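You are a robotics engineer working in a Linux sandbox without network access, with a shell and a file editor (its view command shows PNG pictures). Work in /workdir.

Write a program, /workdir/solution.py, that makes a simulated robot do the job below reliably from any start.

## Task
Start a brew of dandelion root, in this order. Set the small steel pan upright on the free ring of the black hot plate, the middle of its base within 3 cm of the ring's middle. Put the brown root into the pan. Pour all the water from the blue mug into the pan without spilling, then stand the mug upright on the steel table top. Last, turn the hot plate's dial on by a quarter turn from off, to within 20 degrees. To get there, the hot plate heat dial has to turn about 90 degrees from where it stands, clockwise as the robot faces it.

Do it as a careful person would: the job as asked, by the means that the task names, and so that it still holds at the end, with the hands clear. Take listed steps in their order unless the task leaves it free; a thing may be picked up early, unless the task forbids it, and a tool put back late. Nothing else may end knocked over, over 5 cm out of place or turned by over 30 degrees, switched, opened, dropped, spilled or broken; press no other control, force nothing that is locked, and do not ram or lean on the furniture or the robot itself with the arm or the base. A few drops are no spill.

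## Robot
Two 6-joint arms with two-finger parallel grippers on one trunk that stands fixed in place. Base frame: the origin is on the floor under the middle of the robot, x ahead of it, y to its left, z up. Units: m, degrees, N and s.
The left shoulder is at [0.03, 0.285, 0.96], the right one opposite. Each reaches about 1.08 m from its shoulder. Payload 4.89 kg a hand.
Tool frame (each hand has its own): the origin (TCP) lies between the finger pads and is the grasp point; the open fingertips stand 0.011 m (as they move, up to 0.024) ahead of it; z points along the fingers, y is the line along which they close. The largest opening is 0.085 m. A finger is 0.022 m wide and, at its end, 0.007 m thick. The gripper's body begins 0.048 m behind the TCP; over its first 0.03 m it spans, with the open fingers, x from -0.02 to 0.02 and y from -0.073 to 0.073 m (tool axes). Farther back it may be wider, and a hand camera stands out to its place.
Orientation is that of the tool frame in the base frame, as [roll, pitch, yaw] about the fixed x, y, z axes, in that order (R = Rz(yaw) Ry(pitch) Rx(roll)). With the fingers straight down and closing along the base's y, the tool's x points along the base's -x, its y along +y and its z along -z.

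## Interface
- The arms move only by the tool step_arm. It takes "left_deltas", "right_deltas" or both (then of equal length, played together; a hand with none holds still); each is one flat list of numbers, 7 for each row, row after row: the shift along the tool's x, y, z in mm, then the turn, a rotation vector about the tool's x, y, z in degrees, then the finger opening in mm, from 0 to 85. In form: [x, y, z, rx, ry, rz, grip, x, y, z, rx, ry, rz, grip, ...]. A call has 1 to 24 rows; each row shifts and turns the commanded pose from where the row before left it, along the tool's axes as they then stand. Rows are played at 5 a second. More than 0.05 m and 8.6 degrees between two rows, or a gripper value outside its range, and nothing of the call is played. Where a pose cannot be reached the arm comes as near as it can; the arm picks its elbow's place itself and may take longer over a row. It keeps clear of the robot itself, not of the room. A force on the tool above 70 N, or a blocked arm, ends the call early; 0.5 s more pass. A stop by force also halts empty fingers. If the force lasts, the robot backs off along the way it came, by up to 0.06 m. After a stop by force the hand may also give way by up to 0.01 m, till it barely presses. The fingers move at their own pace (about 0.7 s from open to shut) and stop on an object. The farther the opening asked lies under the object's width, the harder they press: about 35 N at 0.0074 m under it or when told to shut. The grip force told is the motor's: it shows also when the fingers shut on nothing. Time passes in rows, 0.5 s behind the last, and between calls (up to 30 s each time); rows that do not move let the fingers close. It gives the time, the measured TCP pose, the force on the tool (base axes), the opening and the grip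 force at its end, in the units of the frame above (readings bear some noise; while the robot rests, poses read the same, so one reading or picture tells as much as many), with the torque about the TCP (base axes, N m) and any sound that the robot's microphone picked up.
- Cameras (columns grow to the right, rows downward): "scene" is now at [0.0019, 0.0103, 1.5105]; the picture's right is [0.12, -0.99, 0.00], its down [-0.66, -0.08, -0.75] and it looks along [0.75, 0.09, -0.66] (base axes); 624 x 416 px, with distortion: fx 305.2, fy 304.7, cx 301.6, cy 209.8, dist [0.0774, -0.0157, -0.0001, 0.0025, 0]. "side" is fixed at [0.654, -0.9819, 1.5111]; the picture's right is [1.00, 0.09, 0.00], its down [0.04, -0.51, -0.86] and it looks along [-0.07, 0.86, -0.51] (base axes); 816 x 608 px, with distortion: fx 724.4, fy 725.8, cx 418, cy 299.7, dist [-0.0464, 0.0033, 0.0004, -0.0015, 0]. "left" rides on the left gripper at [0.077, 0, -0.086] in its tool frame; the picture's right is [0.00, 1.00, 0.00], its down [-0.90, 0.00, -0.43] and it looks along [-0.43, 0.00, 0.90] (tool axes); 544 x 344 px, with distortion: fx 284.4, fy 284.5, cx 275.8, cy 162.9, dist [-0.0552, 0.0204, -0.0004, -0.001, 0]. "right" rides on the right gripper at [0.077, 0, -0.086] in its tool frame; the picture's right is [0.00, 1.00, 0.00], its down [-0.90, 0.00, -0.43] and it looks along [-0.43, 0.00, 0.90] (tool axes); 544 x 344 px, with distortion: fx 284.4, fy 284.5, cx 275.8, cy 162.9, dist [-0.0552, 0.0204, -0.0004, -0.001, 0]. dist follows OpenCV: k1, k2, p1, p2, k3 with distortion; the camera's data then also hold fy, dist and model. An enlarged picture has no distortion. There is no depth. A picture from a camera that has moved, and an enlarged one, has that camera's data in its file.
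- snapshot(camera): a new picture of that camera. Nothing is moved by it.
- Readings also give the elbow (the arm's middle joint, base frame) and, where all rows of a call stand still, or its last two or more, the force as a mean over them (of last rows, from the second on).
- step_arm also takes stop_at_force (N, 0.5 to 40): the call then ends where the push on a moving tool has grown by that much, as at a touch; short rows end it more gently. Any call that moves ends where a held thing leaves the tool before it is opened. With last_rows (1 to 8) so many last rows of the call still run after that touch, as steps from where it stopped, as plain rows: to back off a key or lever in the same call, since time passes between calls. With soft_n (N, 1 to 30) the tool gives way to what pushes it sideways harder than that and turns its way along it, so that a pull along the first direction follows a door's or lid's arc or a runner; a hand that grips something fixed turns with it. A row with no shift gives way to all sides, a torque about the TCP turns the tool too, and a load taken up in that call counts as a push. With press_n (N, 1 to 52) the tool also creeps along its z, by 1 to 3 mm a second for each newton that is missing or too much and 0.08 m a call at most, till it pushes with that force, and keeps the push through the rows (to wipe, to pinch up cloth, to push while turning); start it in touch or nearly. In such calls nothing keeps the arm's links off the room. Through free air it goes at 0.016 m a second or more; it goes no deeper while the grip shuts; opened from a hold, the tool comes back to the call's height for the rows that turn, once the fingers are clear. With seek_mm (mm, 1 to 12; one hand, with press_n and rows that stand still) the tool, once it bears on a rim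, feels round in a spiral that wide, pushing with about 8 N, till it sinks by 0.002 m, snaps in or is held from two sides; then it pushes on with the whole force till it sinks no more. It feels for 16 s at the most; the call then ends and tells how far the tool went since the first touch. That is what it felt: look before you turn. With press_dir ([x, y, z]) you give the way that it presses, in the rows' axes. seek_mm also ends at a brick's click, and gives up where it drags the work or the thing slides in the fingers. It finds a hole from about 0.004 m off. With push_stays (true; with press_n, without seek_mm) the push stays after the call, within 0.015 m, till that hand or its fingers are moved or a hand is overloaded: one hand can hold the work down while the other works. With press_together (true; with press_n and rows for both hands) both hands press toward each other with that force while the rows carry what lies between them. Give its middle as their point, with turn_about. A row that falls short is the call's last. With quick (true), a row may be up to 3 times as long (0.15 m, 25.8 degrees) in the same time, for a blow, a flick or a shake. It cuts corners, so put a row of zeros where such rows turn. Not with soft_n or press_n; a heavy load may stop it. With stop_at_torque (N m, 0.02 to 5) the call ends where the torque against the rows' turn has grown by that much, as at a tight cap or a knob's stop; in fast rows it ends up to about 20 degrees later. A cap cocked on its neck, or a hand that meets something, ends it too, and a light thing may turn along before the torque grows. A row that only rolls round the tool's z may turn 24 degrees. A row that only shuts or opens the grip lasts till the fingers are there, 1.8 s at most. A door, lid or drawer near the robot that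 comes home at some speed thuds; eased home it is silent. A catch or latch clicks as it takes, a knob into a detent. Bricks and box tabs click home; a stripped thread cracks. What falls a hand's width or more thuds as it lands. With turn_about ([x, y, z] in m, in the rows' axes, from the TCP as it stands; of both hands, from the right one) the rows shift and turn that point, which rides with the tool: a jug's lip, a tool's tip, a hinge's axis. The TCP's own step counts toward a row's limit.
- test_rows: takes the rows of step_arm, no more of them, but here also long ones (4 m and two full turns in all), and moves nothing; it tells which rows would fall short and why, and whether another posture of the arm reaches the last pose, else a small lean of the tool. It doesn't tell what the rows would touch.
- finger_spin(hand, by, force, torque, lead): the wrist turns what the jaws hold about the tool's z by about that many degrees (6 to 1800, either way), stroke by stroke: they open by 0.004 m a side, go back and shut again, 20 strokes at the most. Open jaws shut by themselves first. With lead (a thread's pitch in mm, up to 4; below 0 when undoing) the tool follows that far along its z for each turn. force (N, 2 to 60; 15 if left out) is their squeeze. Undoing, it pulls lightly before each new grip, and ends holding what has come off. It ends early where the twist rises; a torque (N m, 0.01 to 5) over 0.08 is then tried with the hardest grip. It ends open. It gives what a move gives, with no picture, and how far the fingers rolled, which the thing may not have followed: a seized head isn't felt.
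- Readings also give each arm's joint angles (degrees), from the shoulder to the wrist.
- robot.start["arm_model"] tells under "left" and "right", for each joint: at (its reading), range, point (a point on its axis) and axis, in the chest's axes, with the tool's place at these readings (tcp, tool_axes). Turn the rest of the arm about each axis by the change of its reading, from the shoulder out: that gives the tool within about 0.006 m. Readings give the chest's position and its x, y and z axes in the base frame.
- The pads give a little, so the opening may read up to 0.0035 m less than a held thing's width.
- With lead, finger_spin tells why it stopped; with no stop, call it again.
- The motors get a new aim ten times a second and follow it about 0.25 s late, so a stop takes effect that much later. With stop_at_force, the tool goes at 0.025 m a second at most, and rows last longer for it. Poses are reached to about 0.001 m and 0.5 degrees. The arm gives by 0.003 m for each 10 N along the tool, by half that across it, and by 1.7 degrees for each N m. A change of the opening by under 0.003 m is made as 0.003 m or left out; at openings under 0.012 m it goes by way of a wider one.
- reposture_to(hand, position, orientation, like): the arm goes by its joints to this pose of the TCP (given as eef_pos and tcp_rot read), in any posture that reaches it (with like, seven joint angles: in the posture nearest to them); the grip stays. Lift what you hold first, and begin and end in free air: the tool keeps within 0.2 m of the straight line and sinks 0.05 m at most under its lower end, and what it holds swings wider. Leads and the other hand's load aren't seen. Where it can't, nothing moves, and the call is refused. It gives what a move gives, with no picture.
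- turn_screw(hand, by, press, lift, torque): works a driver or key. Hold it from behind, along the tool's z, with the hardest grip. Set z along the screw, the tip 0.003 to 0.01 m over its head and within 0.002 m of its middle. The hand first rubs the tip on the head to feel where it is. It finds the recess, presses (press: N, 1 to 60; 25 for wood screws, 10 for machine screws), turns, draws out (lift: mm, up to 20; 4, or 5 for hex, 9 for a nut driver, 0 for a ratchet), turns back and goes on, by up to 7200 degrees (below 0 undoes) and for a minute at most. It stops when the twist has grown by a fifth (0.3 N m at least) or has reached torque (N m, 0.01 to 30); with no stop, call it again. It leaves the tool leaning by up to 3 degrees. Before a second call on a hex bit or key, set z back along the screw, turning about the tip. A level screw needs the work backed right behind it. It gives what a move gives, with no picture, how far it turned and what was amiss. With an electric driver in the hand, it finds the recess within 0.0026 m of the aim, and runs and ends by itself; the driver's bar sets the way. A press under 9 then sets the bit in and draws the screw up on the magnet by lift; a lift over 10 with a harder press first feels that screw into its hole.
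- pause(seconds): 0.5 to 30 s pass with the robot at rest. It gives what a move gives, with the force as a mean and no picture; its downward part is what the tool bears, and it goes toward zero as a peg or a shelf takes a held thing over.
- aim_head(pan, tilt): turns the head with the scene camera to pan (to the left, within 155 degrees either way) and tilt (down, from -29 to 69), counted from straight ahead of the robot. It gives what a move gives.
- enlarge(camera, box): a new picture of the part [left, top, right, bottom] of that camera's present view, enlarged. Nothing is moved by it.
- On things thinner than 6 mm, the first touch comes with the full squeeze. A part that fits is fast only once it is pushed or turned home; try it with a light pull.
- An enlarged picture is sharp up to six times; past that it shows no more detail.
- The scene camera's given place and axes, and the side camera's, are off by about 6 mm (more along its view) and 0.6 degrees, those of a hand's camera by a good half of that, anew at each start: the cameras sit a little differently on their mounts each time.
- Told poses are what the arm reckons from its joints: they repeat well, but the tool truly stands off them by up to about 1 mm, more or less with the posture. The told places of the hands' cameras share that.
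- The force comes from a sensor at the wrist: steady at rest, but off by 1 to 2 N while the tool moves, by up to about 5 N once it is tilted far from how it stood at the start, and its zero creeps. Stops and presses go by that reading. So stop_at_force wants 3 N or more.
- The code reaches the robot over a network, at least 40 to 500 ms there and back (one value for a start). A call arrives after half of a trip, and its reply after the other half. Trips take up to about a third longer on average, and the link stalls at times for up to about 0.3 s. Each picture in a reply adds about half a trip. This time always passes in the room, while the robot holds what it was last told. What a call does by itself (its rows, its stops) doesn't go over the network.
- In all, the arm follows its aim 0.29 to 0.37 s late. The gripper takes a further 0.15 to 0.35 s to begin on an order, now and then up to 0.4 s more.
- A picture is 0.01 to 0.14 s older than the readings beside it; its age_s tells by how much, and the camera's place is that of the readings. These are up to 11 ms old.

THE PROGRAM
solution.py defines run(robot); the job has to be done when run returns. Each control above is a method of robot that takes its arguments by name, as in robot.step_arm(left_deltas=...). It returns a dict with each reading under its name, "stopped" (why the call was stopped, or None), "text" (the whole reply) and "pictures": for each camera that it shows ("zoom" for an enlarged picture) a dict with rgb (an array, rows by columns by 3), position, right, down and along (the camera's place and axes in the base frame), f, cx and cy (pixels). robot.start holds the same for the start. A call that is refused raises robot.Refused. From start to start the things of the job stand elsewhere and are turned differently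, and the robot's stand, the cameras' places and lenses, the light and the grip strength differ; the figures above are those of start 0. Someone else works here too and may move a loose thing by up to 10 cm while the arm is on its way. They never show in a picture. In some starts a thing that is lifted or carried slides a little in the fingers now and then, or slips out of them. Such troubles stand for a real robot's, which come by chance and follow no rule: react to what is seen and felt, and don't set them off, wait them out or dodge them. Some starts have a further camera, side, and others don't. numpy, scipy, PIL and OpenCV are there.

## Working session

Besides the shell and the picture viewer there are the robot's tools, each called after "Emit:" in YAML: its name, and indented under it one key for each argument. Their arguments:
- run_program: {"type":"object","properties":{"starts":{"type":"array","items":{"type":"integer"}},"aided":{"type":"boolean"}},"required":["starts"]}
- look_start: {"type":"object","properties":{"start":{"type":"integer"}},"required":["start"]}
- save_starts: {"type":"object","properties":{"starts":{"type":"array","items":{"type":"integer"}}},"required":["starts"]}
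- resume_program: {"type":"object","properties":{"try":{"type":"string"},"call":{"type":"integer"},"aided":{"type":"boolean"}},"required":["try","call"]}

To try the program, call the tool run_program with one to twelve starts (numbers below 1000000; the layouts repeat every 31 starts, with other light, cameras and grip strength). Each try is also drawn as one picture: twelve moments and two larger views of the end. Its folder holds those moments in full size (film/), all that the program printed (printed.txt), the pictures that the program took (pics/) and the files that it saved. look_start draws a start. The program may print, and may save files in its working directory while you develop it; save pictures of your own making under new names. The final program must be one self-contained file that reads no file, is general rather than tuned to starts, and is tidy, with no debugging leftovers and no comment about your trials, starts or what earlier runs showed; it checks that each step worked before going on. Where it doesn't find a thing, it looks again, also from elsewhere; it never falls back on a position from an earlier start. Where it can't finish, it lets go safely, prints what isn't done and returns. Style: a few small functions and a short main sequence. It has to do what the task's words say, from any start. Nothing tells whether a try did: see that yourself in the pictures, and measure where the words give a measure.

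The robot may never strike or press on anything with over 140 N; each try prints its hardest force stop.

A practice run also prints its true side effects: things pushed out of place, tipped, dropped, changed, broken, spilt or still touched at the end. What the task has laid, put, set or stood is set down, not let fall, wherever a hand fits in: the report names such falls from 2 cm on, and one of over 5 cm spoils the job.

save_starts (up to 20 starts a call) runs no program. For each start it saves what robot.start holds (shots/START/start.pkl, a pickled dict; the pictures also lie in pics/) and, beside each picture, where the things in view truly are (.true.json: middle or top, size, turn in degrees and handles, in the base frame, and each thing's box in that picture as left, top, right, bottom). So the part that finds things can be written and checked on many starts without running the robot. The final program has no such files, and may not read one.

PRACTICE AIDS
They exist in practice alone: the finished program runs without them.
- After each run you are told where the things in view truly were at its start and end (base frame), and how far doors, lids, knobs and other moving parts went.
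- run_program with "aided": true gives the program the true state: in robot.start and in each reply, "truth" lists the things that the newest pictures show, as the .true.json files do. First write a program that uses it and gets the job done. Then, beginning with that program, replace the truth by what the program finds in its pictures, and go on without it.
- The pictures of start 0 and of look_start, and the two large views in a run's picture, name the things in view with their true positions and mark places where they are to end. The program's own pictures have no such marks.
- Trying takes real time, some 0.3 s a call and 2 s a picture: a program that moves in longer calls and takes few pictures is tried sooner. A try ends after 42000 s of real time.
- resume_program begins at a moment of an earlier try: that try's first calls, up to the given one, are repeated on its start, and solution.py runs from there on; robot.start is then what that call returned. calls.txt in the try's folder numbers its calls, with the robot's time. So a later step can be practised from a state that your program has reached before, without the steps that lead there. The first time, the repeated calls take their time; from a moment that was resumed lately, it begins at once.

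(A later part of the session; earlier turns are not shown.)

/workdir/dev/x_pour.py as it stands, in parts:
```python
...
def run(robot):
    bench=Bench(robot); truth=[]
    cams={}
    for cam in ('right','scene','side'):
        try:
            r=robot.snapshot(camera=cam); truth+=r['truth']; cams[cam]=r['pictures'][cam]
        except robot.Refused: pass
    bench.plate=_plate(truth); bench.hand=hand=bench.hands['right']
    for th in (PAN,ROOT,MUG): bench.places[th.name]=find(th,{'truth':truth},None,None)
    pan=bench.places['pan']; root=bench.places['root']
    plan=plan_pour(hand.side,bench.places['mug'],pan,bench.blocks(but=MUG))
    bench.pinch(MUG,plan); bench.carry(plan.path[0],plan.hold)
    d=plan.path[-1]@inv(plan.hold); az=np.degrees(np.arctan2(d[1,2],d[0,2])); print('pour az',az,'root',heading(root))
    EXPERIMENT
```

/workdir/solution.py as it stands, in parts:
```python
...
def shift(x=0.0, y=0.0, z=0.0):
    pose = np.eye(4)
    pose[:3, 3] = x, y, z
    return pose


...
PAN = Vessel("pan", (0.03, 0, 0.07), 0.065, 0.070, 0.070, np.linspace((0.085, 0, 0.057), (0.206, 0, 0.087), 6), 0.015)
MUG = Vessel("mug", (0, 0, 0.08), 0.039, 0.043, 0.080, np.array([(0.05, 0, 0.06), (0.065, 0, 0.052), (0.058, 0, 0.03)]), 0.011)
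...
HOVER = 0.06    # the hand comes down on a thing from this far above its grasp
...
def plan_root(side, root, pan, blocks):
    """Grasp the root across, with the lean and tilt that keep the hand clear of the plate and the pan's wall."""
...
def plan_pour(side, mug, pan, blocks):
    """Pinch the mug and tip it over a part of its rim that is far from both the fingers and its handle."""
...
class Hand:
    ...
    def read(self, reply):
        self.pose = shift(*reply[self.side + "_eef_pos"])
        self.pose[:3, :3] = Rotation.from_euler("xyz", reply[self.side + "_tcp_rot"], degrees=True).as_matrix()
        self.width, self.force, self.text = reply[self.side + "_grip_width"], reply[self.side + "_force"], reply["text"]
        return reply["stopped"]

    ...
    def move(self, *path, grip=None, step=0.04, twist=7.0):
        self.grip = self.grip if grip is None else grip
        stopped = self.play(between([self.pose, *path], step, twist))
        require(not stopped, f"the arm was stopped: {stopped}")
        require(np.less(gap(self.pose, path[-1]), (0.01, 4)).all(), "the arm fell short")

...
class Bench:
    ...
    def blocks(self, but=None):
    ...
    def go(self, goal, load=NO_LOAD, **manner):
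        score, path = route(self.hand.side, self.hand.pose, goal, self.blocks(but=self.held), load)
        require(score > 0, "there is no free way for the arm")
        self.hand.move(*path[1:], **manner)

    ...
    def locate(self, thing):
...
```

```bash
cd /workdir; cat dev/p_plan.py; cat dev/p_stub.py
```

```text
# ---------------------------------------------------------------- plans

HANG = 6.5      # a vessel that is pinched by its rim hangs this far off the line of the fingers
HOVER = 0.06    # the hand comes down on a thing from this far above its grasp
POUR_TILT = 115
ROOT_SLOPE = 33  # the root is longer than the pan is wide, so it goes in aslant
CAMERA = shift(0.077, 0, -0.086) @ turn(y=-25.4)  # on the tool, z along its view

Plan = namedtuple("Plan", "score grasp hold path")


def pinches(side, vessel, pose, blocks, leans):
    """The rim pinches within reach, as (ease, grasp, hold): the tool in the vessel's frame, standing and hanging."""
    found, blocks = [], blocks + handle_blocks(vessel, pose)
    for azimuth, wall, lean in product(range(0, 360, 12), (1, -1), leans):
        spot = turn(z=azimuth) @ shift(0, wall * vessel.wall, vessel.height - 0.022 + 0.00022 * abs(lean))
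        tool = aim(0, lean) @ shift(z=-0.005)
        grasp, hold = spot @ tool, spot @ turn(x=-wall * HANG) @ tool
        score = ease(side, [pose @ grasp, lifted(pose @ hold, 0.03), lifted(pose @ grasp, HOVER)], blocks)
        if score > 0:
            found.append((score * (1 - abs(lean) / 250 - 0.1 * (lean < 0)), grasp, hold))
    return found


def with_route(side, options, start_of, blocks, load_of):
    """Of the best few plans, the one that is best when the way to its path's beginning is counted too."""
    best = None
    for plan in sorted(options, key=first, reverse=True)[:20]:
        if plan.score <= 0 or best and best.score >= 0.7 * plan.score:
            break
        score = plan.score * min(1.0, route(side, start_of(plan), plan.path[0], blocks, load_of(plan))[0] / 0.6)
        if score > (best.score if best else 0):
            best = plan._replace(score=score)
    return best


def dial_pose(plate, angle, out=0.016, up=0.0):
    """The hand over the dial with its fingers on the round body, swung clockwise by `angle`."""
    return plate @ DIAL @ turn(x=angle) @ shift(-out, 0, up) @ aim(0, 15) @ shift(z=-0.014)


def plan_carry(side, vessel, pose, places, blocks):
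    """Pinch a vessel and stand it at one of these places, turning it no more than need be."""
    options = []
    for (score, grasp, hold), place in product(pinches(side, vessel, pose, blocks, (10, 22, 33, 42, 50, -33, -45)), places):
        path = [lifted(place @ hold, 0.03), place @ hold]
        score = min(score, ease(side, [path[1], lifted(path[1], HOVER)], blocks))
        options.append(Plan(score * (1 - gap(pose, place)[1] / 900), grasp, hold, path))
    return with_route(side, options, lambda plan: lifted(pose @ plan.hold, 0.03), blocks,
                      lambda plan: vessel_balls(vessel, plan.hold))


def ring_places(plate):
    """The pan on the ring with its handle out of the way of the later steps."""
    return [plate @ shift(z=PLATE_Z) @ turn(z=a) for a in (-120, -90, -60, 45, 70, 95)]


def table_places(plate):
    """The mug on the stretch of table that the pan has left free."""
    return [plate @ shift(-0.17, 0.28, TABLE_Z) @ turn(z=a) for a in range(0, 360, 20)]


def root_pose(pan, azimuth):
    """The root aslant in the pan, its x toward the lower end."""
    return pan @ turn(z=azimuth) @ shift(-0.001, 0, 0.047) @ turn(y=ROOT_SLOPE)


def plan_root(side, root, pan, blocks):
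    """Grasp the root across, with the lean and tilt that keep the hand clear of the plate and the pan's wall."""
    wall = [block(pan @ shift(*spot), (0, 0), (0, 0), (0, PAN.height), 0.006) for spot in circle(0.068, count=24)]
    grasps = []
    for along, facing, lean, tilt in product((0.012, -0.012, -0.04, 0.045), (0, 180), (-20, 0, 20), (0, 8, -8, 15, -15)):
        tips = 0.0015 + 0.011 * abs(np.sin(np.radians(lean))) + 0.017 * abs(np.sin(np.radians(tilt)))
        grasp = shift(along, 0, tips - 0.007) @ turn(x=tilt) @ aim(facing, lean) @ shift(z=-0.024)
        score = ease(side, [root @ grasp, root @ grasp @ shift(z=-HOVER)], blocks + vessel_blocks(PAN, pan))
        flip = turn(z=180 if along > 0.02 else 0)
        if score > 0:
            grasps.append((min(score, 0.3) - abs(tilt) / 120 - 0.1 * (abs(along) > 0.02), grasp, flip @ turn(x=-tilt) @ grasp))
    options = []
    for (score, grasp, hold), azimuth in product(sorted(grasps, key=first)[-12:], range(0, 360, 30)):
        laid = root_pose(pan, azimuth) @ hold
        path = [lifted(laid, 0.085), laid]
        room = ease(side, path, blocks + wall + handle_blocks(PAN, pan))
        if room > 0:
            options.append(Plan(0.3 + score + min(room, 0.6) - gap(root @ grasp, laid)[1] / 1500, grasp, hold, path))
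    return with_route(side, options, lambda plan: lifted(root @ plan.grasp, 0.03), blocks + vessel_blocks(PAN, pan),
                      lambda plan: root_balls(plan.hold))


def root_balls(hold):
    return np.c_[carry(inv(hold), np.linspace((-0.06, 0, 0), (0.06, 0, 0), 5)), np.full(5, 0.008)]


def pour_pose(pan, azimuth, tilt):
    """The mug, x toward its lip, tilted toward `azimuth` with the lip as low over the pan as its wall allows."""
    cos, sin = np.cos(np.radians(tilt)), np.sin(np.radians(tilt))
    rise = max(0.0, min(MUG.height * cos, 0.045 * cos / max(sin, 1e-3)))
    return pan @ turn(z=azimuth) @ shift(-0.025, 0, PAN.height + 0.016 + rise) @ turn(y=tilt) @ shift(-MUG.rim, 0, -MUG.height)


def plan_pour(side, mug, pan, blocks):
    """Pinch the mug and tip it over a part of its rim that is far from both the fingers and its handle."""
    def path_of(azimuth, at_lip, tilts):
        poses = [pour_pose(pan, azimuth, tilt) @ at_lip for tilt in tilts]
        return [lifted(poses[0], 0.025)] + poses

    around, pours, options = blocks + vessel_blocks(PAN, pan), {}, []
    for (score, grasp, hold), off in product(pinches(side, MUG, mug, around, (38, 50, 57, -50)), (25, -25, 40, -40, 55, -55)):
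        lip = wrap(np.degrees(np.arctan2(grasp[1, 3], grasp[0, 3])) + 180 + off)
        at_lip = turn(z=-lip) @ hold
        key = tuple(at_lip.round(2).flat)
        if key not in pours:
            pours[key] = sorted((ease(side, path_of(a, at_lip, (0, 60, POUR_TILT)), around), a) for a in range(0, 360, 10))[-3:]
        for pour_score, azimuth in pours[key]:
            if abs(lip) > 65 and pour_score > 0:
                path = path_of(azimuth, at_lip, range(0, POUR_TILT + 1, 5))
                liking = 1 - abs(off) / 200 - gap(mug @ hold, path[0])[1] / 900
                options.append(Plan(min(score, pour_score) * liking, grasp, hold, path))
    return with_route(side, options, lambda plan: lifted(mug @ plan.hold, 0.03), around,
                      lambda plan: vessel_balls(MUG, plan.hold))


def plan_stand(side, start, hold, places, blocks):
    """Where the hand stands the mug that it holds."""
    goals = [place @ hold for place in places]
    return max(goals, key=lambda goal: ease(side, [goal, lifted(goal, HOVER)], blocks) - gap(start, goal)[1] / 600)


def parked(side, aside=0):
    sign = mirror(side)[1]
    return turn(z=-sign * abs(aside) / 2) @ shift(0.3, sign * 0.7, 1.32) @ aim(sign * 30)


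def viewpoints(side, start, spot, distance, blocks, facing):
    """The poses from which the hand camera has a free view of a spot; first those near, and looking along `facing`."""
    sight = np.c_[carry(CAMERA, np.linspace((0, 0, 0.1), (0, 0, distance - 0.1), 4)), np.full(4, 0.015)]
    options = []
    for azimuth, slant in product(range(0, 360, 15), (-25, -10, 10, 25, 35, 45, 55, 65)):
        camera = shift(*spot) @ aim(azimuth, slant) @ shift(z=-distance)
        pose, askew = camera @ inv(CAMERA), np.degrees(np.arccos(np.clip(camera[:3, 2] @ facing, -1, 1)))
        score = ease(side, [pose], blocks, sight)
        if score > 0.4 and askew < 56:
            options.append((score - max(askew, 25) / 90 - (25 - min(slant, 25)) / 150 - gap(start, pose)[1] / 600, pose))
    return [pose for _, pose in sorted(options, key=first, reverse=True)]


def _seen(picture, name):
    return next((t for t in picture['truth'] if t['name'] == name), None)
def _pose(name, t):
    dx, dy = {'pan': (-0.075, 0.003), 'mug': (-0.016, 0), 'root': (0, 0)}[name]
    z = t['foot_top_z'][0] + (0.007 if name == 'root' else 0)
    return shift(*t['centre'][:2], z) @ turn(z=t['yaw']) @ shift(dx, dy)
NAMES = {'pan': 'milk pan', 'mug': 'enamel mug', 'root': 'dandelion root'}
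def _plate(truth):
    for t in truth:
        if t['name'] == 'hot plate heat dial':
            return shift(*t['centre'][:2]) @ turn(z=round(np.degrees(np.arctan2(-t['axis'][1], -t['axis'][0])))) @ shift(0.196, 0.08)
def find_plate(picture):
    return _plate(picture['truth'])
def find(thing, picture, plate, places, guess=None):
    t = _seen(picture, NAMES[thing.name])
    return _pose(thing.name, t) if t else None
def still_there(thing, picture, place):
    t = _seen(picture, NAMES[thing.name])
    require(not t or gap(_pose(thing.name, t), place)[0] < 0.008, f"the {thing.name} has been moved")
def read_dial(picture, plate):
    print('dial', (_seen(picture, 'hot plate heat dial') or {}).get('now'))
```

```bash
cd /workdir; cat dev/p_job.py; cat dev/p_debug.py
```

```text
# ---------------------------------------------------------------- the robot at the table


class Trouble(Exception):
    """A step can't go on as planned."""


def require(condition, otherwise):
    if not condition:
        raise Trouble(otherwise)


class Hand:
    def __init__(self, robot, side):
        self.robot, self.side, self.grip, self.trail = robot, side, 85.0, []
        self.read(robot.start)

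    def read(self, reply):
        self.pose = shift(*reply[self.side + "_eef_pos"])
        self.pose[:3, :3] = Rotation.from_euler("xyz", reply[self.side + "_tcp_rot"], degrees=True).as_matrix()
        self.width, self.force, self.text = reply[self.side + "_grip_width"], reply[self.side + "_force"], reply["text"]
        return reply["stopped"]

    def play(self, poses, **options):
        """Play these poses as rows; returns why that ended early, if it did."""
        for start in range(0, len(poses), 24):
            chunk, rows = poses[start:start + 24], []
            for a, b in zip([self.pose] + chunk, chunk):
                step = inv(a) @ b
                rows += [*step[:3, 3] * 1000, *Rotation.from_matrix(step[:3, :3]).as_rotvec(degrees=True), self.grip]
            stopped = self.read(self.robot.step_arm(**{self.side + "_deltas": list(map(float, rows))}, **options))
            self.trail += chunk[:1 + int(np.argmin([np.dot(gap(self.pose, pose), (1, 0.002)) for pose in chunk]))]
            if stopped:
                return stopped
        return None

    def move(self, *path, grip=None, step=0.04, twist=7.0):
        self.grip = self.grip if grip is None else grip
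        stopped = self.play(between([self.pose, *path], step, twist))
        require(not stopped, f"the arm was stopped: {stopped}")
        require(np.less(gap(self.pose, path[-1]), (0.01, 4)).all(), "the arm fell short")

    def feel(self, goal, force):
        """Go slowly toward the goal; True if that ends at a touch."""
        return bool(self.play(between([self.pose, goal], step=0.005), stop_at_force=force))

    def squeeze(self, grip, **options):
        self.grip = grip
        self.play([self.pose], **options)

    def weight(self):
        self.read(self.robot.pause(seconds=1.0))
        return -self.force[2]

    def picture(self):
        return self.robot.snapshot(camera=self.side)["pictures"][self.side]


class Bench:
    """The working hand, and where things were last seen."""

    def __init__(self, robot):
        self.robot, self.hands = robot, {side: Hand(robot, side) for side in ("left", "right")}
        self.hand, self.plate, self.places, self.held, self.doubted = None, None, {}, None, set()

    def blocks(self, but=None):
        blocks = [block(np.eye(4), *spans) for spans in TRUNK]
        if self.plate is not None:
            blocks += [block(self.plate, *spans) for spans in FURNITURE]
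        for vessel in (PAN, MUG):
            if vessel.name in self.places and vessel is not but:
                blocks += vessel_blocks(vessel, self.places[vessel.name])
        return blocks

    def go(self, goal, load=NO_LOAD, **manner):
        score, path = route(self.hand.side, self.hand.pose, goal, self.blocks(but=self.held), load)
        require(score > 0, "there is no free way for the arm")
        self.hand.move(*path[1:], **manner)

    def views(self, spot, distance, facing=(0, 0, -1), count=2):
        """Pictures of a spot by the hand camera, each from another side."""
        poses = viewpoints(self.hand.side, self.hand.pose, spot, distance, self.blocks(), facing)
        while poses and count:
            score, path = route(self.hand.side, self.hand.pose, poses[0], self.blocks())
            poses = [pose for pose in poses if gap(pose, path[-1])[1] > (35 if score > 0.5 else 1)]
            if score > 0.5:
                count -= 1
                self.hand.move(*path[1:], grip=85)
                yield self.hand.picture()

    def sweep(self):
        """Pictures of the surroundings: by the head, and by the hands where their arms are in its way."""
        for hand in self.hands.values():
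            hand.move(parked(hand.side))
        for aside in (0, -35, 35):
            reply = self.robot.aim_head(pan=self.robot.start["head pan, tilt"][0] + aside, tilt=38)
            yield self.robot.enlarge(camera="scene", box=[132, 90, 492, 330])["pictures"]["zoom"]
            for hand in self.hands.values():
                hand.move(parked(hand.side, aside))
                yield hand.picture()

    def find_plate(self):
        for picture in self.sweep():
            self.plate = find_plate(picture)
            if self.plate is not None:
                self.hand = self.hands["left" if self.plate[1, 3] > 0 else "right"]
                for near in self.views(carry(self.plate, (-0.03, 0, PLATE_Z)), 0.42):
                    plate = find_plate(near)
                    if plate is not None:
                        self.plate = plate
                        return
                self.go(parked(self.hand.side))
        self.plate = None
        raise Trouble("I can't find the hot plate")

    def spot(self, thing):
        """Where a thing may be: where it was last seen, then what shows in wide views of the table."""
        if thing.name in self.places:
            yield self.places[thing.name]
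        for x, y in ((-0.12, 0.25), (-0.15, 0.0), (-0.15, 0.5)):
            for picture in self.views(carry(self.plate, (x, y, TABLE_Z)), 0.52):
                for other in (PAN, MUG, ROOT):
                    if other is thing or other.name not in self.places:
                        pose = find(other, picture, self.plate, self.places)
                        if pose is not None:
                            self.places[other.name] = pose
                            if other is thing:
                                yield pose

    def locate(self, thing):
        for guess in self.spot(thing):
            for picture in self.views(carry(guess, thing.middle), 0.3):
                pose = find(thing, picture, self.plate, self.places, guess)
                if pose is not None:
                    self.places[thing.name] = pose
                    return pose
        raise Trouble(f"I can't find the {thing.name}")

    def hover(self, thing, pose, grip):
        """Bring the hand over a thing, and see that it is still there."""
        self.go(pose, grip=grip)
        place = self.places[thing.name]
        still_there(thing, self.hand.picture(), place)

    def pinch(self, vessel, plan):
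        hand, place = self.hand, self.places[vessel.name]
        grasp = place @ plan.grasp
        self.hover(vessel, lifted(grasp, HOVER), 32)
        unladen = hand.weight()
        hand.trail = [hand.pose]
        require(not hand.feel(grasp, 3.5), f"the hand met something on its way down to the {vessel.name}")
        hand.squeeze(0)
        require(hand.width > 0.002, f"the fingers missed the {vessel.name}")
        self.held, hand.trail = vessel, [grasp]
        hand.picture()
        hand.move(lifted(grasp, 0.01), lifted(place @ plan.hold, 0.03), step=0.008, twist=2)
        print('weight', hand.weight() - unladen, hand.width)
        hand.picture()

    def carry(self, goal, hold):
        self.go(goal, vessel_balls(self.held, hold), step=0.02, twist=4)

    def stand(self, goal):
        """Lower the held vessel till it bears on what is under it, and let go."""
        hand, vessel = self.hand, self.held
        hand.picture()
        require(hand.feel(lifted(goal, -0.015), 4.5) and hand.width > 0.002, f"the {vessel.name} didn't come to stand")
        print('stood at', (hand.pose - goal)[:3, 3].round(4), hand.width)
        hand.squeeze(30)
        self.held = None
        hand.move(lifted(hand.pose, HOVER), step=0.015)

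    def move_vessel(self, vessel, places):
        plan = plan_carry(self.hand.side, vessel, self.places[vessel.name], places, self.blocks(but=vessel))
        require(plan, f"the {vessel.name} is out of reach")
        self.pinch(vessel, plan)
        self.carry(plan.path[0], plan.hold)
        self.stand(plan.path[-1])
        self.places[vessel.name] = plan.path[-1] @ inv(plan.hold)
        return self.locate(vessel)

    def let_go(self):
        """Put back what the hand still holds, the way it came, and lift the hand clear."""
        hand = self.hand
        if self.held and hand.width > 0.002:
            back = hand.trail[::-1]
            hand.play(between([hand.pose] + [pose for pose in back if gap(pose, back[-1])[0] > 0.015], 0.02, 4))
            hand.feel(lifted(back[-1], -0.01), 4.5)
        self.held = None
        hand.squeeze(max(hand.grip, 30))
        hand.play(between([hand.pose, lifted(hand.pose, HOVER)], 0.015))


# ---------------------------------------------------------------- the job


def set_pan(bench):
    def off_ring(pan):
        return gap(pan, bench.plate @ shift(z=PLATE_Z))[0]

    if off_ring(bench.locate(PAN)) > 0.015:
        require(off_ring(bench.move_vessel(PAN, ring_places(bench.plate))) < 0.015, "the pan stands off the ring")


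def add_root(bench):
    hand, root, pan = bench.hand, bench.locate(ROOT), bench.places["pan"]
    plan = plan_root(hand.side, root, pan, bench.blocks(but=PAN))
    require(plan, "the root is out of reach")
    grasp = root @ plan.grasp
    bench.hover(ROOT, grasp @ shift(z=-HOVER), 35)
    require(not hand.feel(lifted(grasp, 0.008), 3.5), "the hand met something on its way down to the root")
    hand.feel(lifted(grasp, -0.008), 3)
    print('touch', (hand.pose - grasp)[:3, 3].round(4))
    hand.move(lifted(hand.pose, 0.003))
    hand.squeeze(5)
    require(hand.width > 0.0062, "the fingers missed the root")
    bench.held, hand.trail = ROOT, [hand.pose]
    hand.move(lifted(grasp, 0.03), step=0.01)
    hand.picture()
    bench.go(plan.path[0], root_balls(plan.hold), step=0.03)
    hand.picture()
    hand.move(lifted(plan.path[-1], 0.03), step=0.015)
    touched = hand.feel(lifted(plan.path[-1], -0.02), 3)
    print('laid', touched, (hand.pose - plan.path[-1])[:3, 3].round(4), hand.width)
    hand.squeeze(22)
    bench.held = None
    hand.move(plan.path[0], step=0.015)
    bench.locate(PAN)


def pour_water(bench):
    hand, pan = bench.hand, bench.places["pan"]
    plan = plan_pour(hand.side, bench.locate(MUG), pan, bench.blocks(but=MUG))
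    if not plan or plan.score < 0.3:
        plan = plan_pour(hand.side, bench.move_vessel(MUG, table_places(bench.plate)), pan, bench.blocks(but=MUG))
    require(plan, "the mug is out of reach")
    bench.pinch(MUG, plan)
    bench.carry(plan.path[0], plan.hold)
    full = hand.weight()
    hand.move(*plan.path[1:], step=0.008, twist=1.7)
    print('tilted', hand.weight(), hand.weight(), hand.weight())
    hand.picture()
    hand.move(*plan.path[-2::-1], step=0.02, twist=5.1)
    print('poured', full - hand.weight())
    goal = plan_stand(hand.side, hand.pose, plan.hold, table_places(bench.plate), bench.blocks(but=MUG))
    bench.carry(lifted(goal, 0.03), plan.hold)
    bench.stand(goal)
    bench.places["mug"] = goal @ inv(plan.hold)
    bench.locate(MUG)


def turn_dial(bench):
    hand, plate = bench.hand, bench.plate
    read_dial(next(bench.views((plate @ DIAL)[:3, 3], 0.22, (plate @ DIAL)[:3, 0])), plate)
    bench.go(dial_pose(plate, -45, 0.03, 0.06), grip=48)
    require(not hand.feel(dial_pose(plate, -45, 0.024), 3.5), "the hand met something on its way to the dial")
    hand.feel(dial_pose(plate, -45, 0.006), 3)
    touch = (inv(dial_pose(plate, -45, 0)) @ hand.pose)[:3, 3]
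    print('touch', touch)
    hand.move(dial_pose(plate, -45))
    hand.squeeze(0, soft_n=3)
    print('centred', (inv(dial_pose(plate, -45)) @ hand.pose)[:3, 3].round(4), hand.width, hand.force)
    hand.move(*[dial_pose(plate, a) for a in range(-40, 46, 5)], twist=5.1)
    print('turned', hand.force, 'click' in hand.text)
    hand.squeeze(48)
    hand.move(dial_pose(plate, 45, 0.025, 0.06), step=0.015)
    read_dial(next(bench.views((plate @ DIAL)[:3, 3], 0.22, (plate @ DIAL)[:3, 0])), plate)


STEPS = [("set the pan on the ring", set_pan), ("put the root into the pan", add_root),
         ("pour the water and stand the mug on the table", pour_water), ("turn the dial", turn_dial)]


def attempt(step, bench, tries=4):
    for left in reversed(range(tries)):
        try:
            return step(bench)
        except (Trouble, bench.robot.Refused) as trouble:
            print(f"{trouble}." + (" I'll try again." if left else ""))
            bench.let_go()
    raise Trouble("that went wrong too often")


def run(robot):
    bench, todo = Bench(robot), list(STEPS)
    try:
        bench.find_plate()
        while todo:
            attempt(todo[0][1], bench)
            todo.pop(0)
        bench.go(parked(bench.hand.side))
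    except (Trouble, robot.Refused) as trouble:
        print(f"Stopping, as {trouble}.")
    print("Not done: " + "; ".join(name for name, _ in todo) + "." if todo else "The brew is started.")


import pickle, sys
class _Spy:
    def __init__(self, robot):
        self.robot, self.start, self.Refused, self.n, self.log, self.last, self.clock = robot, robot.start, robot.Refused, 0, [], {}, 0
        self.note(robot.start, 'start')
    def note(self, reply, where):
        for t in reply.get('truth', []):
            if t['name'] in ('milk pan', 'enamel mug', 'dandelion root'):
                key = (*np.round(t['centre'], 3).tolist(), round(t.get('yaw', 0)), round(t.get('tilt', 0)))
                old = self.last.get(t['name'])
                if old and (np.abs(np.subtract(key, old)) > (.002, .002, .002, 2, 2)).any():
                    print('      truth', t['name'], key, 'at', where)
                self.last[t['name']] = key
    def __getattr__(self, name):
        def call(**kw):
            reply = getattr(self.robot, name)(**kw); self.n += 1
            f = sys._getframe(1); where = []
            while f and f.f_code.co_name not in ('attempt', 'run'):
                where.append(f.f_code.co_name); f = f.f_back
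            where = '<'.join(where)
            self.note(reply, where)
            if reply.get('stopped') and 'as much as was asked' not in reply['stopped']:
                print('   STOP', self.n, where, reply['stopped'])
            heard = [l for l in reply['text'].split('\n') if l.startswith('heard')]
            if heard: print('   ', self.n, where, heard)
            for cam, p in (reply.get('pictures') or {}).items():
                if 'truth' in reply: p['truth'] = reply['truth']
                if name in ('snapshot', 'enlarge'):
                    side = kw['camera'] if kw['camera'] != 'scene' else 'right'
                    self.log.append(dict(p, rgb=cv2.imencode('.png', p['rgb'])[1].tobytes(), where=where, call=self.n, cam=cam,
                                         tcp=reply.get(side + '_eef_pos'), rot=reply.get(side + '_tcp_rot'), width=reply.get(side + '_grip_width')))
            self.clock = reply.get('clock', self.clock)
            return reply
        return call
_run = run
def run(robot):
    spy, out = _Spy(robot), sys.stdout
    sys.stdout = open('debug.txt', 'w')
    try:
        _run(spy)
    finally:
        print('calls', spy.n, 'clock', spy.clock)
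        sys.stdout.close(); sys.stdout = out
        print(''.join(l for l in open('debug.txt') if 'again' in l or 'Stopping' in l or 'Not done' in l or 'STOP' in l)[:900], end='')
        pickle.dump(spy.log, open('log.pkl', 'wb'))
```

Emit:
resume_program:
  try: "010_start18"
  call: 50
  aided: true

```text
start 18: the program ran to its end; ended at 129 s after 19 calls; force stops 0; side effects: none; picture: runs/012_start18/film.png
truly, at the start (base frame, m): milk pan middle [0.765, 0.19, 0.949], turned 180.0 degrees; hot plate top [0.815, -0.15, 0.965], turned -90.0 degrees; dandelion root middle [0.564, -0.027, 0.908], turned -95.0 degrees; enamel mug middle [0.589, 0.38, 0.94], turned -127.0 degrees; hot plate heat dial middle [0.619, -0.23, 0.937], turned to 210.0 degrees (shut 210.0, open 0.0); mini oven temperature dial middle [0.683, 0.318, 1.092], turned to -0.0 degrees (shut 0.0, open 270.0); mini oven timer dial middle [0.683, 0.318, 0.994], turned to -0.0 degrees (shut 0.0, open 270.0)
truly, at the end (base frame, m): milk pan middle [0.774, -0.214, 1.014], turned -121.0 degrees; dandelion root middle [0.563, -0.027, 0.908], turned -95.0 degrees; enamel mug middle [0.589, 0.38, 0.94], turned -127.0 degrees; cooking table top top [0.824, 0.2, 0.9], turned -90.0 degrees; hot plate heat dial middle [0.619, -0.23, 0.937], turned to 210.0 degrees (shut 210.0, open 0.0); mini oven timer dial middle [0.683, 0.318, 0.994], turned to -0.0 degrees (shut 0.0, open 270.0); mini oven door middle [0.697, 0.539, 1.043], turned to -0.0 degrees (shut 0.0, open 88.0); mini oven temperature dial middle [0.683, 0.318, 1.092], turned to -0.0 degrees (shut 0.0, open 270.0)
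truly, parts that move: hot plate heat dial turns from 210 (shut) to 0 (open) degrees: 210 at the start, 210 to 210 on the way, 210 at the end; mini oven temperature dial turns from 0 (shut) to 270 (open) degrees: -0 at the start, -0 to -0 on the way, -0 at the end; mini oven timer dial turns from 0 (shut) to 270 (open) degrees: -0 at the start, -0 to -0 on the way, -0 at the end; mini oven door turns from 0 (shut) to 88 (open) degrees: -0 at the start, -0 to -0 on the way, -0 at the end; kettle lid turns from 0 (shut) to 82 (open) degrees: -0 at the start, -0 to -0 on the way, -0 at the end
```

```bash
cd /workdir; cat runs/012_start18/debug.txt; tail -50 solution.py | head -70; grep -n "def run" solution.py
```

```text
15 0.0152 0.1 105.5
12 0.0126 0.0 107.5
10.5 0.0104 0.1 109.3
9 0.0096 0.0 111.2
7.5 0.0081 0.6 113.2
shut 31.0
1.0 8
0 [0.001 0.269] [[ 52.  48.  47. 131. 101.   9.]] ['right_joint angles: [51.8, 47.6, 0.0, 46.9, 131.6, 100.9, 8.3]', 'right_elbow: [0.2489, -0.169, 1.2461]', "right joints allow a turn about the tool's z of: [160.0, -180.0]"]
4 [0.001 0.341] [[ 58.  66.  30. 145. 124.  26.]] ['right_joint angles: [58.3, 66.3, 0.0, 29.9, 145.4, 123.6, 25.9]', 'right_elbow: [0.258, -0.085, 1.1309]', "right joints allow a turn about the tool's z of: [150.0, -200.0]"]
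calls 19 clock 129.1
    for i in range(0,len(P),4):
        hand.play(P[i:i+4]); print(i,np.round(gap(hand.pose,P[i:i+4][-1]),3),posture('right',np.array(P[i:i+4][-1:]))[0].round(0),[l for l in hand.text.split('\n') if 'right' in l and ('joint' in l or 'elbow' in l) or ':' not in l or 'short' in l or 'reach' in l])
        if gap(hand.pose,P[i:i+4][-1])[0]>0.01: print(hand.text); break


import pickle, sys
class _Spy:
    def __init__(self, robot):
        self.robot, self.start, self.Refused, self.n, self.log, self.last, self.clock = robot, robot.start, robot.Refused, 0, [], {}, 0
        self.note(robot.start, 'start')
    def note(self, reply, where):
        for t in reply.get('truth', []):
            if t['name'] in ('milk pan', 'enamel mug', 'dandelion root'):
                key = (*np.round(t['centre'], 3).tolist(), round(t.get('yaw', 0)), round(t.get('tilt', 0)))
                old = self.last.get(t['name'])
                if old and (np.abs(np.subtract(key, old)) > (.002, .002, .002, 2, 2)).any():
                    print('      truth', t['name'], key, 'at', where)
                self.last[t['name']] = key
    def __getattr__(self, name):
        def call(**kw):
            reply = getattr(self.robot, name)(**kw); self.n += 1
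            f = sys._getframe(1); where = []
            while f and f.f_code.co_name not in ('attempt', 'run'):
                where.append(f.f_code.co_name); f = f.f_back
            where = '<'.join(where)
            self.note(reply, where)
            if reply.get('stopped') and 'as much as was asked' not in reply['stopped']:
                print('   STOP', self.n, where, reply['stopped'])
            heard = [l for l in reply['text'].split('\n') if l.startswith('heard')]
            if heard: print('   ', self.n, where, heard)
            for cam, p in (reply.get('pictures') or {}).items():
                if 'truth' in reply: p['truth'] = reply['truth']
                if name in ('snapshot', 'enlarge'):
                    side = kw['camera'] if kw['camera'] != 'scene' else 'right'
                    self.log.append(dict(p, rgb=cv2.imencode('.png', p['rgb'])[1].tobytes(), where=where, call=self.n, cam=cam,
                                         tcp=reply.get(side + '_eef_pos'), rot=reply.get(side + '_tcp_rot'), width=reply.get(side + '_grip_width')))
            self.clock = reply.get('clock', self.clock)
            return reply
        return call
_run = run
def run(robot):
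    spy, out = _Spy(robot), sys.stdout
    sys.stdout = open('debug.txt', 'w')
    try:
        _run(spy)
    finally:
        print('calls', spy.n, 'clock', spy.clock)
        sys.stdout.close(); sys.stdout = out
        print(''.join(l for l in open('debug.txt') if 'again' in l or 'Stopping' in l or 'Not done' in l or 'STOP' in l)[:900], end='')
        pickle.dump(spy.log, open('log.pkl', 'wb'))
689:def run(robot):
706:def run(robot):
765:def run(robot):
```

```bash
cd /workdir; sed -n 700,722p solution.py; cat runs/010_start18/debug.txt; sed -n 45,80p runs/010_start18/calls.txt | cut -c1-220
```

```text
def zoom(robot,cam,c,P,rad):
    P=np.array(P)-c['position']; z=P@c['along']; u=np.array([P@c['right']/z*c['f']+c['cx'],P@c['down']/z*c['f']+c['cy']]); h=rad*c['f']/z
    H,W=c['rgb'].shape[:2]
    return robot.enlarge(camera=cam,box=[int(b) for b in (max(0,u[0]-h*1.3),max(0,u[1]-h),min(W,u[0]+h*1.3),min(H,u[1]+h))])
def run(robot):
    bench=Bench(robot); truth=[]
    cams={}
    for cam in ('right','scene','side'):
        try:
            r=robot.snapshot(camera=cam); truth+=r['truth']; cams[cam]=r['pictures'][cam]
        except robot.Refused: pass
    bench.plate=_plate(truth); bench.hand=hand=bench.hands['right']
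    for th in (PAN,ROOT,MUG): bench.places[th.name]=find(th,{'truth':truth},None,None)

    pan,root=bench.places['pan'],bench.places['root']
    plan = plan_root(hand.side, root, pan, bench.blocks(but=PAN)); grasp = root @ plan.grasp
    bench.go(grasp @ shift(z=-HOVER), grip=35); hand.move(grasp,step=0.02)
    for o in (15,12,10.5,9,7.5):
        r=robot.step_arm(right_deltas=[0,0,0,0,0,0,o]); print(o,r['right_grip_width'],r['right_finger_force'],r['clock'])
    hand.move(grasp,grip=35); hand.move(lifted(grasp,0.15)); hand.squeeze(0); r=robot.pause(seconds=1); print('shut',r['right_finger_force'])
    plan=plan_pour(hand.side,bench.locate(MUG),pan,bench.blocks(but=MUG))
      truth milk pan (0.774, 0.195, 0.951, 175, 13) at play<move<pinch<move_vessel<set_pan
      truth milk pan (0.772, 0.192, 0.95, 177, 15) at weight<pinch<move_vessel<set_pan
weight 4.0 0.0059
      truth milk pan (0.774, -0.204, 1.019, -124, 15) at play<move<go<carry<move_vessel<set_pan
      truth milk pan (0.775, -0.204, 1.009, -124, 15) at play<feel<stand<move_vessel<set_pan
stood at [-0.0003  0.0004  0.0197] 0.0059
      truth milk pan (0.781, -0.191, 1.014, -124, 0) at play<squeeze<stand<move_vessel<set_pan
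the pan stands off the ring. I'll try again.
      truth milk pan (0.777, -0.191, 1.015, -127, 1) at play<squeeze<pinch<move_vessel<set_pan
      truth milk pan (0.776, -0.192, 1.041, -126, 1) at play<move<pinch<move_vessel<set_pan
weight 4.3 0.0063
      truth milk pan (0.771, -0.214, 1.044, -122, 2) at play<move<go<carry<move_vessel<set_pan
      truth milk pan (0.772, -0.214, 1.014, -122, 2) at play<feel<stand<move_vessel<set_pan
stood at [0.0006 0.0001 0.0001] 0.0063
      truth milk pan (0.774, -0.214, 1.014, -121, 0) at play<squeeze<stand<move_vessel<set_pan
touch [ 0.0005  0.0001 -0.0018]
the fingers missed the root. I'll try again.
touch [-0.0001 -0.0004 -0.0016]
      truth dandelion root (0.563, -0.026, 0.936, -99, 1) at play<move<add_root
      truth dandelion root (0.813, -0.152, 1.098, -95, 35) at play<move<go<add_root
      truth dandelion root (0.814, -0.15, 1.042, -96, 35) at play<move<add_root
      truth dandelion root (0.814, -0.151, 1.014, -95, 29) at play<feel<add_root
laid True [ 0.0003 -0.      0.0022] 0.007
      truth dandelion root (0.813, -0.148, 1.01, -95, 30) at play<squeeze<add_root
row 1 steps farther than a row can; nothing moved. I'll try again.
the arm fell short. I'll try again.
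the arm fell short. I'll try again.
the arm fell short.
Stopping, as that went wrong too often.
Not done: pour the water and stand the mug on the table; turn the dial.
calls 91 clock 182.0
45 85.1 s step_arm
46 85.4 s snapshot
47 88.1 s step_arm
48 88.4 s snapshot
49 90.9 s step_arm
50 91.2 s snapshot
51 98.1 s step_arm
52 100.7 s step_arm
53 101.0 s snapshot
54 104.3 s step_arm
55 106.1 s step_arm
56 107.3 s step_arm
57 109.8 s step_arm
58 111.6 s step_arm
59 113.4 s step_arm
60 115.3 s step_arm
61 115.7 s snapshot
62 122.8 s step_arm
63 125.4 s step_arm
64 125.7 s snapshot
65 129.0 s step_arm
66 130.8 s step_arm
67 132.0 s step_arm
68 134.4 s step_arm
69 136.0 s step_arm
70 136.3 s snapshot
71 140.7 s step_arm
72 141.0 s snapshot
73 143.1 s step_arm
74 145.5 s step_arm
75 147.1 s step_arm
76 149.3 s step_arm
77 151.9 s step_arm
78 152.2 s snapshot
79 158.3 s step_arm
80 164.1 s step_arm
```

```bash
cd /workdir; python - <<'E'
s=open('solution.py').read()
a=s.index("    plan = plan_root(hand.side, root, pan, bench.blocks(but=PAN)); grasp = root @ plan.grasp\n    bench.go(grasp @ shift(z=-HOVER), grip=35); hand.move(grasp,step=0.02)")
b=s.index("    plan=plan_pour(hand.side,bench.locate(MUG),pan,bench.blocks(but=MUG))")
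s=s[:a]+s[b:]
s=s.replace("plan=plan_pour(hand.side,bench.locate(MUG),pan,bench.blocks(but=MUG))","plan=plan_pour(hand.side,bench.places['mug'],pan,bench.blocks(but=MUG))")
open('solution.py','w').write(s)
E
sed -n 714,726p solution.py
```

```text
    for th in (PAN,ROOT,MUG): bench.places[th.name]=find(th,{'truth':truth},None,None)

    pan,root=bench.places['pan'],bench.places['root']
    plan=plan_pour(hand.side,bench.places['mug'],pan,bench.blocks(but=MUG))
    goal=lifted(bench.places['mug']@plan.grasp,HOVER)
    sc,path=route(hand.side,hand.pose,goal,bench.blocks()); P=between(path); print(sc,len(P))
    for i in range(0,len(P),4):
        hand.play(P[i:i+4]); print(i,np.round(gap(hand.pose,P[i:i+4][-1]),3),posture('right',np.array(P[i:i+4][-1:]))[0].round(0),[l for l in hand.text.split('\n') if 'right' in l and ('joint' in l or 'elbow' in l) or ':' not in l or 'short' in l or 'reach' in l])
        if gap(hand.pose,P[i:i+4][-1])[0]>0.01: print(hand.text); break


import pickle, sys
class _Spy:
```

Emit:
resume_program:
  try: "010_start18"
  call: 78
  aided: true

```text
start 18: the program ran to its end; ended at 168 s after 10 calls; force stops 0; side effects: root broken; picture: runs/013_start18/film.png
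truly, at the start (base frame, m): milk pan middle [0.765, 0.19, 0.949], turned 180.0 degrees; hot plate top [0.815, -0.15, 0.965], turned -90.0 degrees; dandelion root middle [0.564, -0.027, 0.908], turned -95.0 degrees; enamel mug middle [0.589, 0.38, 0.94], turned -127.0 degrees; hot plate heat dial middle [0.619, -0.23, 0.937], turned to 210.0 degrees (shut 210.0, open 0.0); mini oven temperature dial middle [0.683, 0.318, 1.092], turned to -0.0 degrees (shut 0.0, open 270.0); mini oven timer dial middle [0.683, 0.318, 0.994], turned to -0.0 degrees (shut 0.0, open 270.0)
truly, at the end (base frame, m): milk pan middle [0.773, -0.216, 1.014], turned -121.0 degrees; dandelion root middle [0.814, -0.152, 1.009], turned -95.0 degrees; enamel mug middle [0.589, 0.38, 0.94], turned -127.0 degrees; cooking table top top [0.824, 0.2, 0.9], turned -90.0 degrees; hot plate heat dial middle [0.619, -0.23, 0.937], turned to 210.0 degrees (shut 210.0, open 0.0); mini oven timer dial middle [0.683, 0.318, 0.994], turned to -0.0 degrees (shut 0.0, open 270.0); mini oven door middle [0.697, 0.539, 1.043], turned to -0.0 degrees (shut 0.0, open 88.0); mini oven temperature dial middle [0.683, 0.318, 1.092], turned to -0.0 degrees (shut 0.0, open 270.0)
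truly, parts that move: hot plate heat dial turns from 210 (shut) to 0 (open) degrees: 210 at the start, 210 to 210 on the way, 210 at the end; mini oven temperature dial turns from 0 (shut) to 270 (open) degrees: -0 at the start, -0 to -0 on the way, -0 at the end; mini oven timer dial turns from 0 (shut) to 270 (open) degrees: -0 at the start, -0 to -0 on the way, -0 at the end; mini oven door turns from 0 (shut) to 88 (open) degrees: -0 at the start, -0 to -0 on the way, -0 at the end
```

```bash
cd /workdir; cat runs/013_start18/debug.txt
```

```text
0.9351064366343158 27
0 [0.001 0.307] [[ 15.  32.  43.  90.  91. 129.]] ['right_joint angles: [15.4, 31.9, 0.0, 42.1, 89.8, 91.4, 129.3]', 'right_elbow: [0.2748, -0.354, 1.3211]', "right joints allow a turn about the tool's z of: [40.0, -300.0]"]
4 [0.001 0.366] [[ 29.  31.  48. 100. 105. 112.]] ['right_joint angles: [28.4, 30.7, 0.0, 47.7, 100.1, 104.9, 112.0]', 'right_elbow: [0.2479, -0.31, 1.325]', "right joints allow a turn about the tool's z of: [60.0, -280.0]"]
8 [0.001 0.586] [[ 40.  33.  50. 111. 117.  90.]] ['right_joint angles: [40.4, 32.7, 0.0, 50.3, 111.4, 116.7, 89.8]', 'right_elbow: [0.2301, -0.266, 1.318]', "right joints allow a turn about the tool's z of: [80.0, -260.0]"]
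12 [0.001 0.328] [[ 50.  38.  48. 123. 124.  64.]] ['right_joint angles: [49.9, 38.2, 0.0, 47.2, 122.1, 123.6, 64.1]', 'right_elbow: [0.224, -0.2141, 1.294]', "right joints allow a turn about the tool's z of: [110.0, -240.0]"]
16 [0.    0.254] [[ 57.  46.  39. 132. 124.  33.]] ['right_joint angles: [56.9, 46.1, 0.0, 39.4, 132.4, 124.5, 33.5]', 'right_elbow: [0.221, -0.1598, 1.2549]', "right joints allow a turn about the tool's z of: [140.0, -200.0]"]
20 [0.001 0.283] [[ 58.  56.  36. 141. 124.  26.]] ['right_joint angles: [58.4, 55.9, 0.0, 36.3, 141.6, 123.6, 25.5]', 'right_elbow: [0.2391, -0.117, 1.1979]', "right joints allow a turn about the tool's z of: [150.0, -200.0]"]
24 [0.001 0.141] [[ 58.  66.  30. 145. 124.  26.]] ['right_joint angles: [58.4, 66.3, 0.0, 29.7, 145.1, 123.6, 25.6]', 'right_elbow: [0.2579, -0.085, 1.131]', "right joints allow a turn about the tool's z of: [150.0, -200.0]"]
calls 10 clock 167.7
```

```bash
cd /workdir; cat > solution.py <<'E'
def run(robot):
    print(robot.start['text'][:1800])
E
sed -n 78,92p runs/010_start18/calls.txt
```

```text
78 152.2 s snapshot
79 158.3 s step_arm
80 164.1 s step_arm
81 165.7 s step_arm
82 167.8 s step_arm
83 169.4 s step_arm
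84 170.7 s step_arm
85 172.7 s step_arm
86 174.1 s step_arm
87 175.4 s step_arm
88 177.4 s step_arm
89 178.9 s step_arm
90 180.1 s step_arm
91 182.0 s step_arm
```

Emit:
resume_program:
  try: "010_start18"
  call: 79

```text
start 18: the program ran to its end; ended at 158 s after 0 calls; force stops 0; side effects: root broken; picture: runs/014_start18/film.png
truly, at the start (base frame, m): milk pan middle [0.765, 0.19, 0.949], turned 180.0 degrees; hot plate top [0.815, -0.15, 0.965], turned -90.0 degrees; dandelion root middle [0.564, -0.027, 0.908], turned -95.0 degrees; enamel mug middle [0.589, 0.38, 0.94], turned -127.0 degrees; hot plate heat dial middle [0.619, -0.23, 0.937], turned to 210.0 degrees (shut 210.0, open 0.0); mini oven temperature dial middle [0.683, 0.318, 1.092], turned to -0.0 degrees (shut 0.0, open 270.0); mini oven timer dial middle [0.683, 0.318, 0.994], turned to -0.0 degrees (shut 0.0, open 270.0)
truly, at the end (base frame, m): milk pan middle [0.773, -0.216, 1.014], turned -121.0 degrees; hot plate top [0.815, -0.15, 0.965], turned -90.0 degrees; dandelion root middle [0.814, -0.152, 1.009], turned -95.0 degrees; pan top [0.815, -0.154, 0.97], turned -121.0 degrees; enamel mug middle [0.589, 0.38, 0.94], turned -127.0 degrees; cooking table top top [0.824, 0.2, 0.9], turned -90.0 degrees; hot plate heat dial middle [0.619, -0.23, 0.937], turned to 210.0 degrees (shut 210.0, open 0.0); hot plate middle [0.795, -0.15, 0.932], turned -90.0 degrees; mini oven temperature dial middle [0.683, 0.318, 1.092], turned to -0.0 degrees (shut 0.0, open 270.0)
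truly, parts that move: hot plate heat dial turns from 210 (shut) to 0 (open) degrees: 210 at the start, 210 to 210 on the way, 210 at the end; mini oven temperature dial turns from 0 (shut) to 270 (open) degrees: -0 at the start, -0 to -0 on the way, -0 at the end; mini oven timer dial turns from 0 (shut) to 270 (open) degrees: -0 at the start, -0 to -0 on the way, -0 at the end
clock: 158.3
left_eef_pos: [0.3, 0.7, 1.3194]
left_tcp_rot: [-179.8, 0.1, -149.8]
left_force: [-0.8, -0.1, 1.2]
left_torque: [0.01, -0.12, 0.0]
left_grip_width: 0.0851
left_finger_force: 0.0
left_joint angles: [-70.9, -13.6, 0.0, 74.9, 61.2, 89.8, -40.7]
left_elbow: [0.0342, 0.3231, 1.3729]
right_eef_pos: [0.5582, -0.0534, 1.2234]
right_tcp_rot: [-179.9, -15.1, -179.2]
right_force: [0.1, 0.1, 0.1]
right_torque: [0.0, 0.01, 0.02]
right_grip_width: 0.0851
right_finger_force: 0.0
right_joint angles: [21.7, 27.4, 0.0, 41.0, 54.3, 84.7, 20.2]
right_elbow: [0.2389, -0.341, 1.3369]
right joints allow a turn about the tool's z of: [150.0, -190.0]
chest position: [-0.0, -0.0001, 0.9598]
chest axes: [[1.0, 0.0, 0.0], [0.0, 1.0, 0.0], [0.0, 0.0, 1.0]]
head pan, tilt: [9.7, 38.1]
```

Emit:
resume_program:
  try: "010_start18"
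  call: 80

```text
start 18: the program ran to its end; ended at 164 s after 0 calls; force stops 0; side effects: root broken; picture: runs/015_start18/film.png
truly, at the start (base frame, m): milk pan middle [0.765, 0.19, 0.949], turned 180.0 degrees; hot plate top [0.815, -0.15, 0.965], turned -90.0 degrees; dandelion root middle [0.564, -0.027, 0.908], turned -95.0 degrees; enamel mug middle [0.589, 0.38, 0.94], turned -127.0 degrees; hot plate heat dial middle [0.619, -0.23, 0.937], turned to 210.0 degrees (shut 210.0, open 0.0); mini oven temperature dial middle [0.683, 0.318, 1.092], turned to -0.0 degrees (shut 0.0, open 270.0); mini oven timer dial middle [0.683, 0.318, 0.994], turned to -0.0 degrees (shut 0.0, open 270.0)
truly, at the end (base frame, m): milk pan middle [0.773, -0.216, 1.014], turned -121.0 degrees; dandelion root middle [0.814, -0.152, 1.009], turned -95.0 degrees; enamel mug middle [0.589, 0.38, 0.94], turned -127.0 degrees; cooking table top top [0.824, 0.2, 0.9], turned -90.0 degrees; hot plate heat dial middle [0.619, -0.23, 0.937], turned to 210.0 degrees (shut 210.0, open 0.0); mini oven temperature dial middle [0.683, 0.318, 1.092], turned to -0.0 degrees (shut 0.0, open 270.0); mini oven timer dial middle [0.683, 0.318, 0.994], turned to -0.0 degrees (shut 0.0, open 270.0)
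truly, parts that move: hot plate heat dial turns from 210 (shut) to 0 (open) degrees: 210 at the start, 210 to 210 on the way, 210 at the end; mini oven temperature dial turns from 0 (shut) to 270 (open) degrees: -0 at the start, -0 to -0 on the way, -0 at the end; mini oven timer dial turns from 0 (shut) to 270 (open) degrees: -0 at the start, -0 to -0 on the way, -0 at the end
clock: 164.1
left_eef_pos: [0.3, 0.6999, 1.3194]
left_tcp_rot: [-179.8, 0.1, -149.8]
left_force: [-0.9, -0.1, 1.5]
left_torque: [0.01, -0.13, 0.0]
left_grip_width: 0.0851
left_finger_force: 0.0
left_joint angles: [-70.9, -13.6, 0.0, 74.9, 61.1, 89.8, -40.7]
left_elbow: [0.0342, 0.3231, 1.3729]
right_eef_pos: [0.4449, 0.1674, 1.2236]
right_tcp_rot: [-165.9, -43.1, -32.4]
right_force: [0.5, 1.3, 1.5]
right_torque: [-0.1, 0.18, -0.17]
right_grip_width: 0.0851
right_finger_force: 0.0
right_joint angles: [59.0, 22.1, 0.0, 66.4, 106.2, 131.9, -101.0]
right_elbow: [0.1359, -0.279, 1.3539]
right hand out of reach, approached as far as the arm can: row 24 (row 24: the arm would meet the other arm; short by 0.009 m and 5.0 degrees)
right joints allow a turn about the tool's z of: [270.0, -70.0]
chest position: [-0.0, -0.0001, 0.9598]
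chest axes: [[1.0, 0.0, 0.0], [0.0, 1.0, 0.0], [0.0, 0.0, 1.0]]
head pan, tilt: [9.7, 38.1]
```

```bash
cd /workdir; cat > solution.py <<'E'
def run(robot):
    print([l for l in robot.start['text'].split('\n') if l.startswith('right') and ('grip' in l or 'force' in l or 'pos' in l or 'rot' in l) or 'heard' in l])
E
```

```text
(no output)
```

Emit:
resume_program:
  try: "010_start18"
  call: 57

```text
start 18: the program ran to its end; ended at 110 s after 0 calls; force stops 0; side effects: root broken; root is still touched; picture: runs/016_start18/film.png
truly, at the start (base frame, m): milk pan middle [0.765, 0.19, 0.949], turned 180.0 degrees; hot plate top [0.815, -0.15, 0.965], turned -90.0 degrees; dandelion root middle [0.564, -0.027, 0.908], turned -95.0 degrees; enamel mug middle [0.589, 0.38, 0.94], turned -127.0 degrees; hot plate heat dial middle [0.619, -0.23, 0.937], turned to 210.0 degrees (shut 210.0, open 0.0); mini oven temperature dial middle [0.683, 0.318, 1.092], turned to -0.0 degrees (shut 0.0, open 270.0); mini oven timer dial middle [0.683, 0.318, 0.994], turned to -0.0 degrees (shut 0.0, open 270.0)
truly, at the end (base frame, m): milk pan middle [0.774, -0.214, 1.014], turned -121.0 degrees; dandelion root middle [0.564, -0.027, 0.908], turned -97.0 degrees; enamel mug middle [0.589, 0.38, 0.94], turned -127.0 degrees; cooking table top top [0.824, 0.2, 0.9], turned -90.0 degrees; hot plate heat dial middle [0.619, -0.23, 0.937], turned to 210.0 degrees (shut 210.0, open 0.0); hot plate middle [0.795, -0.15, 0.932], turned -90.0 degrees; mini oven timer dial middle [0.683, 0.318, 0.994], turned to -0.0 degrees (shut 0.0, open 270.0); mini oven temperature dial middle [0.683, 0.318, 1.092], turned to -0.0 degrees (shut 0.0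, open 270.0)
truly, parts that move: hot plate heat dial turns from 210 (shut) to 0 (open) degrees: 210 at the start, 210 to 210 on the way, 210 at the end; mini oven temperature dial turns from 0 (shut) to 270 (open) degrees: -0 at the start, -0 to -0 on the way, -0 at the end; mini oven timer dial turns from 0 (shut) to 270 (open) degrees: -0 at the start, -0 to -0 on the way, -0 at the end
['right_eef_pos: [0.5661, -0.0067, 0.9281]', 'right_tcp_rot: [-180.0, -19.9, -94.7]', 'right_force: [0.9, 0.5, 0.3]', 'right_mean force: [0.79, 0.54, 0.64]', 'right_grip_width: 0.0056', 'right_finger_force: 31.2']
```

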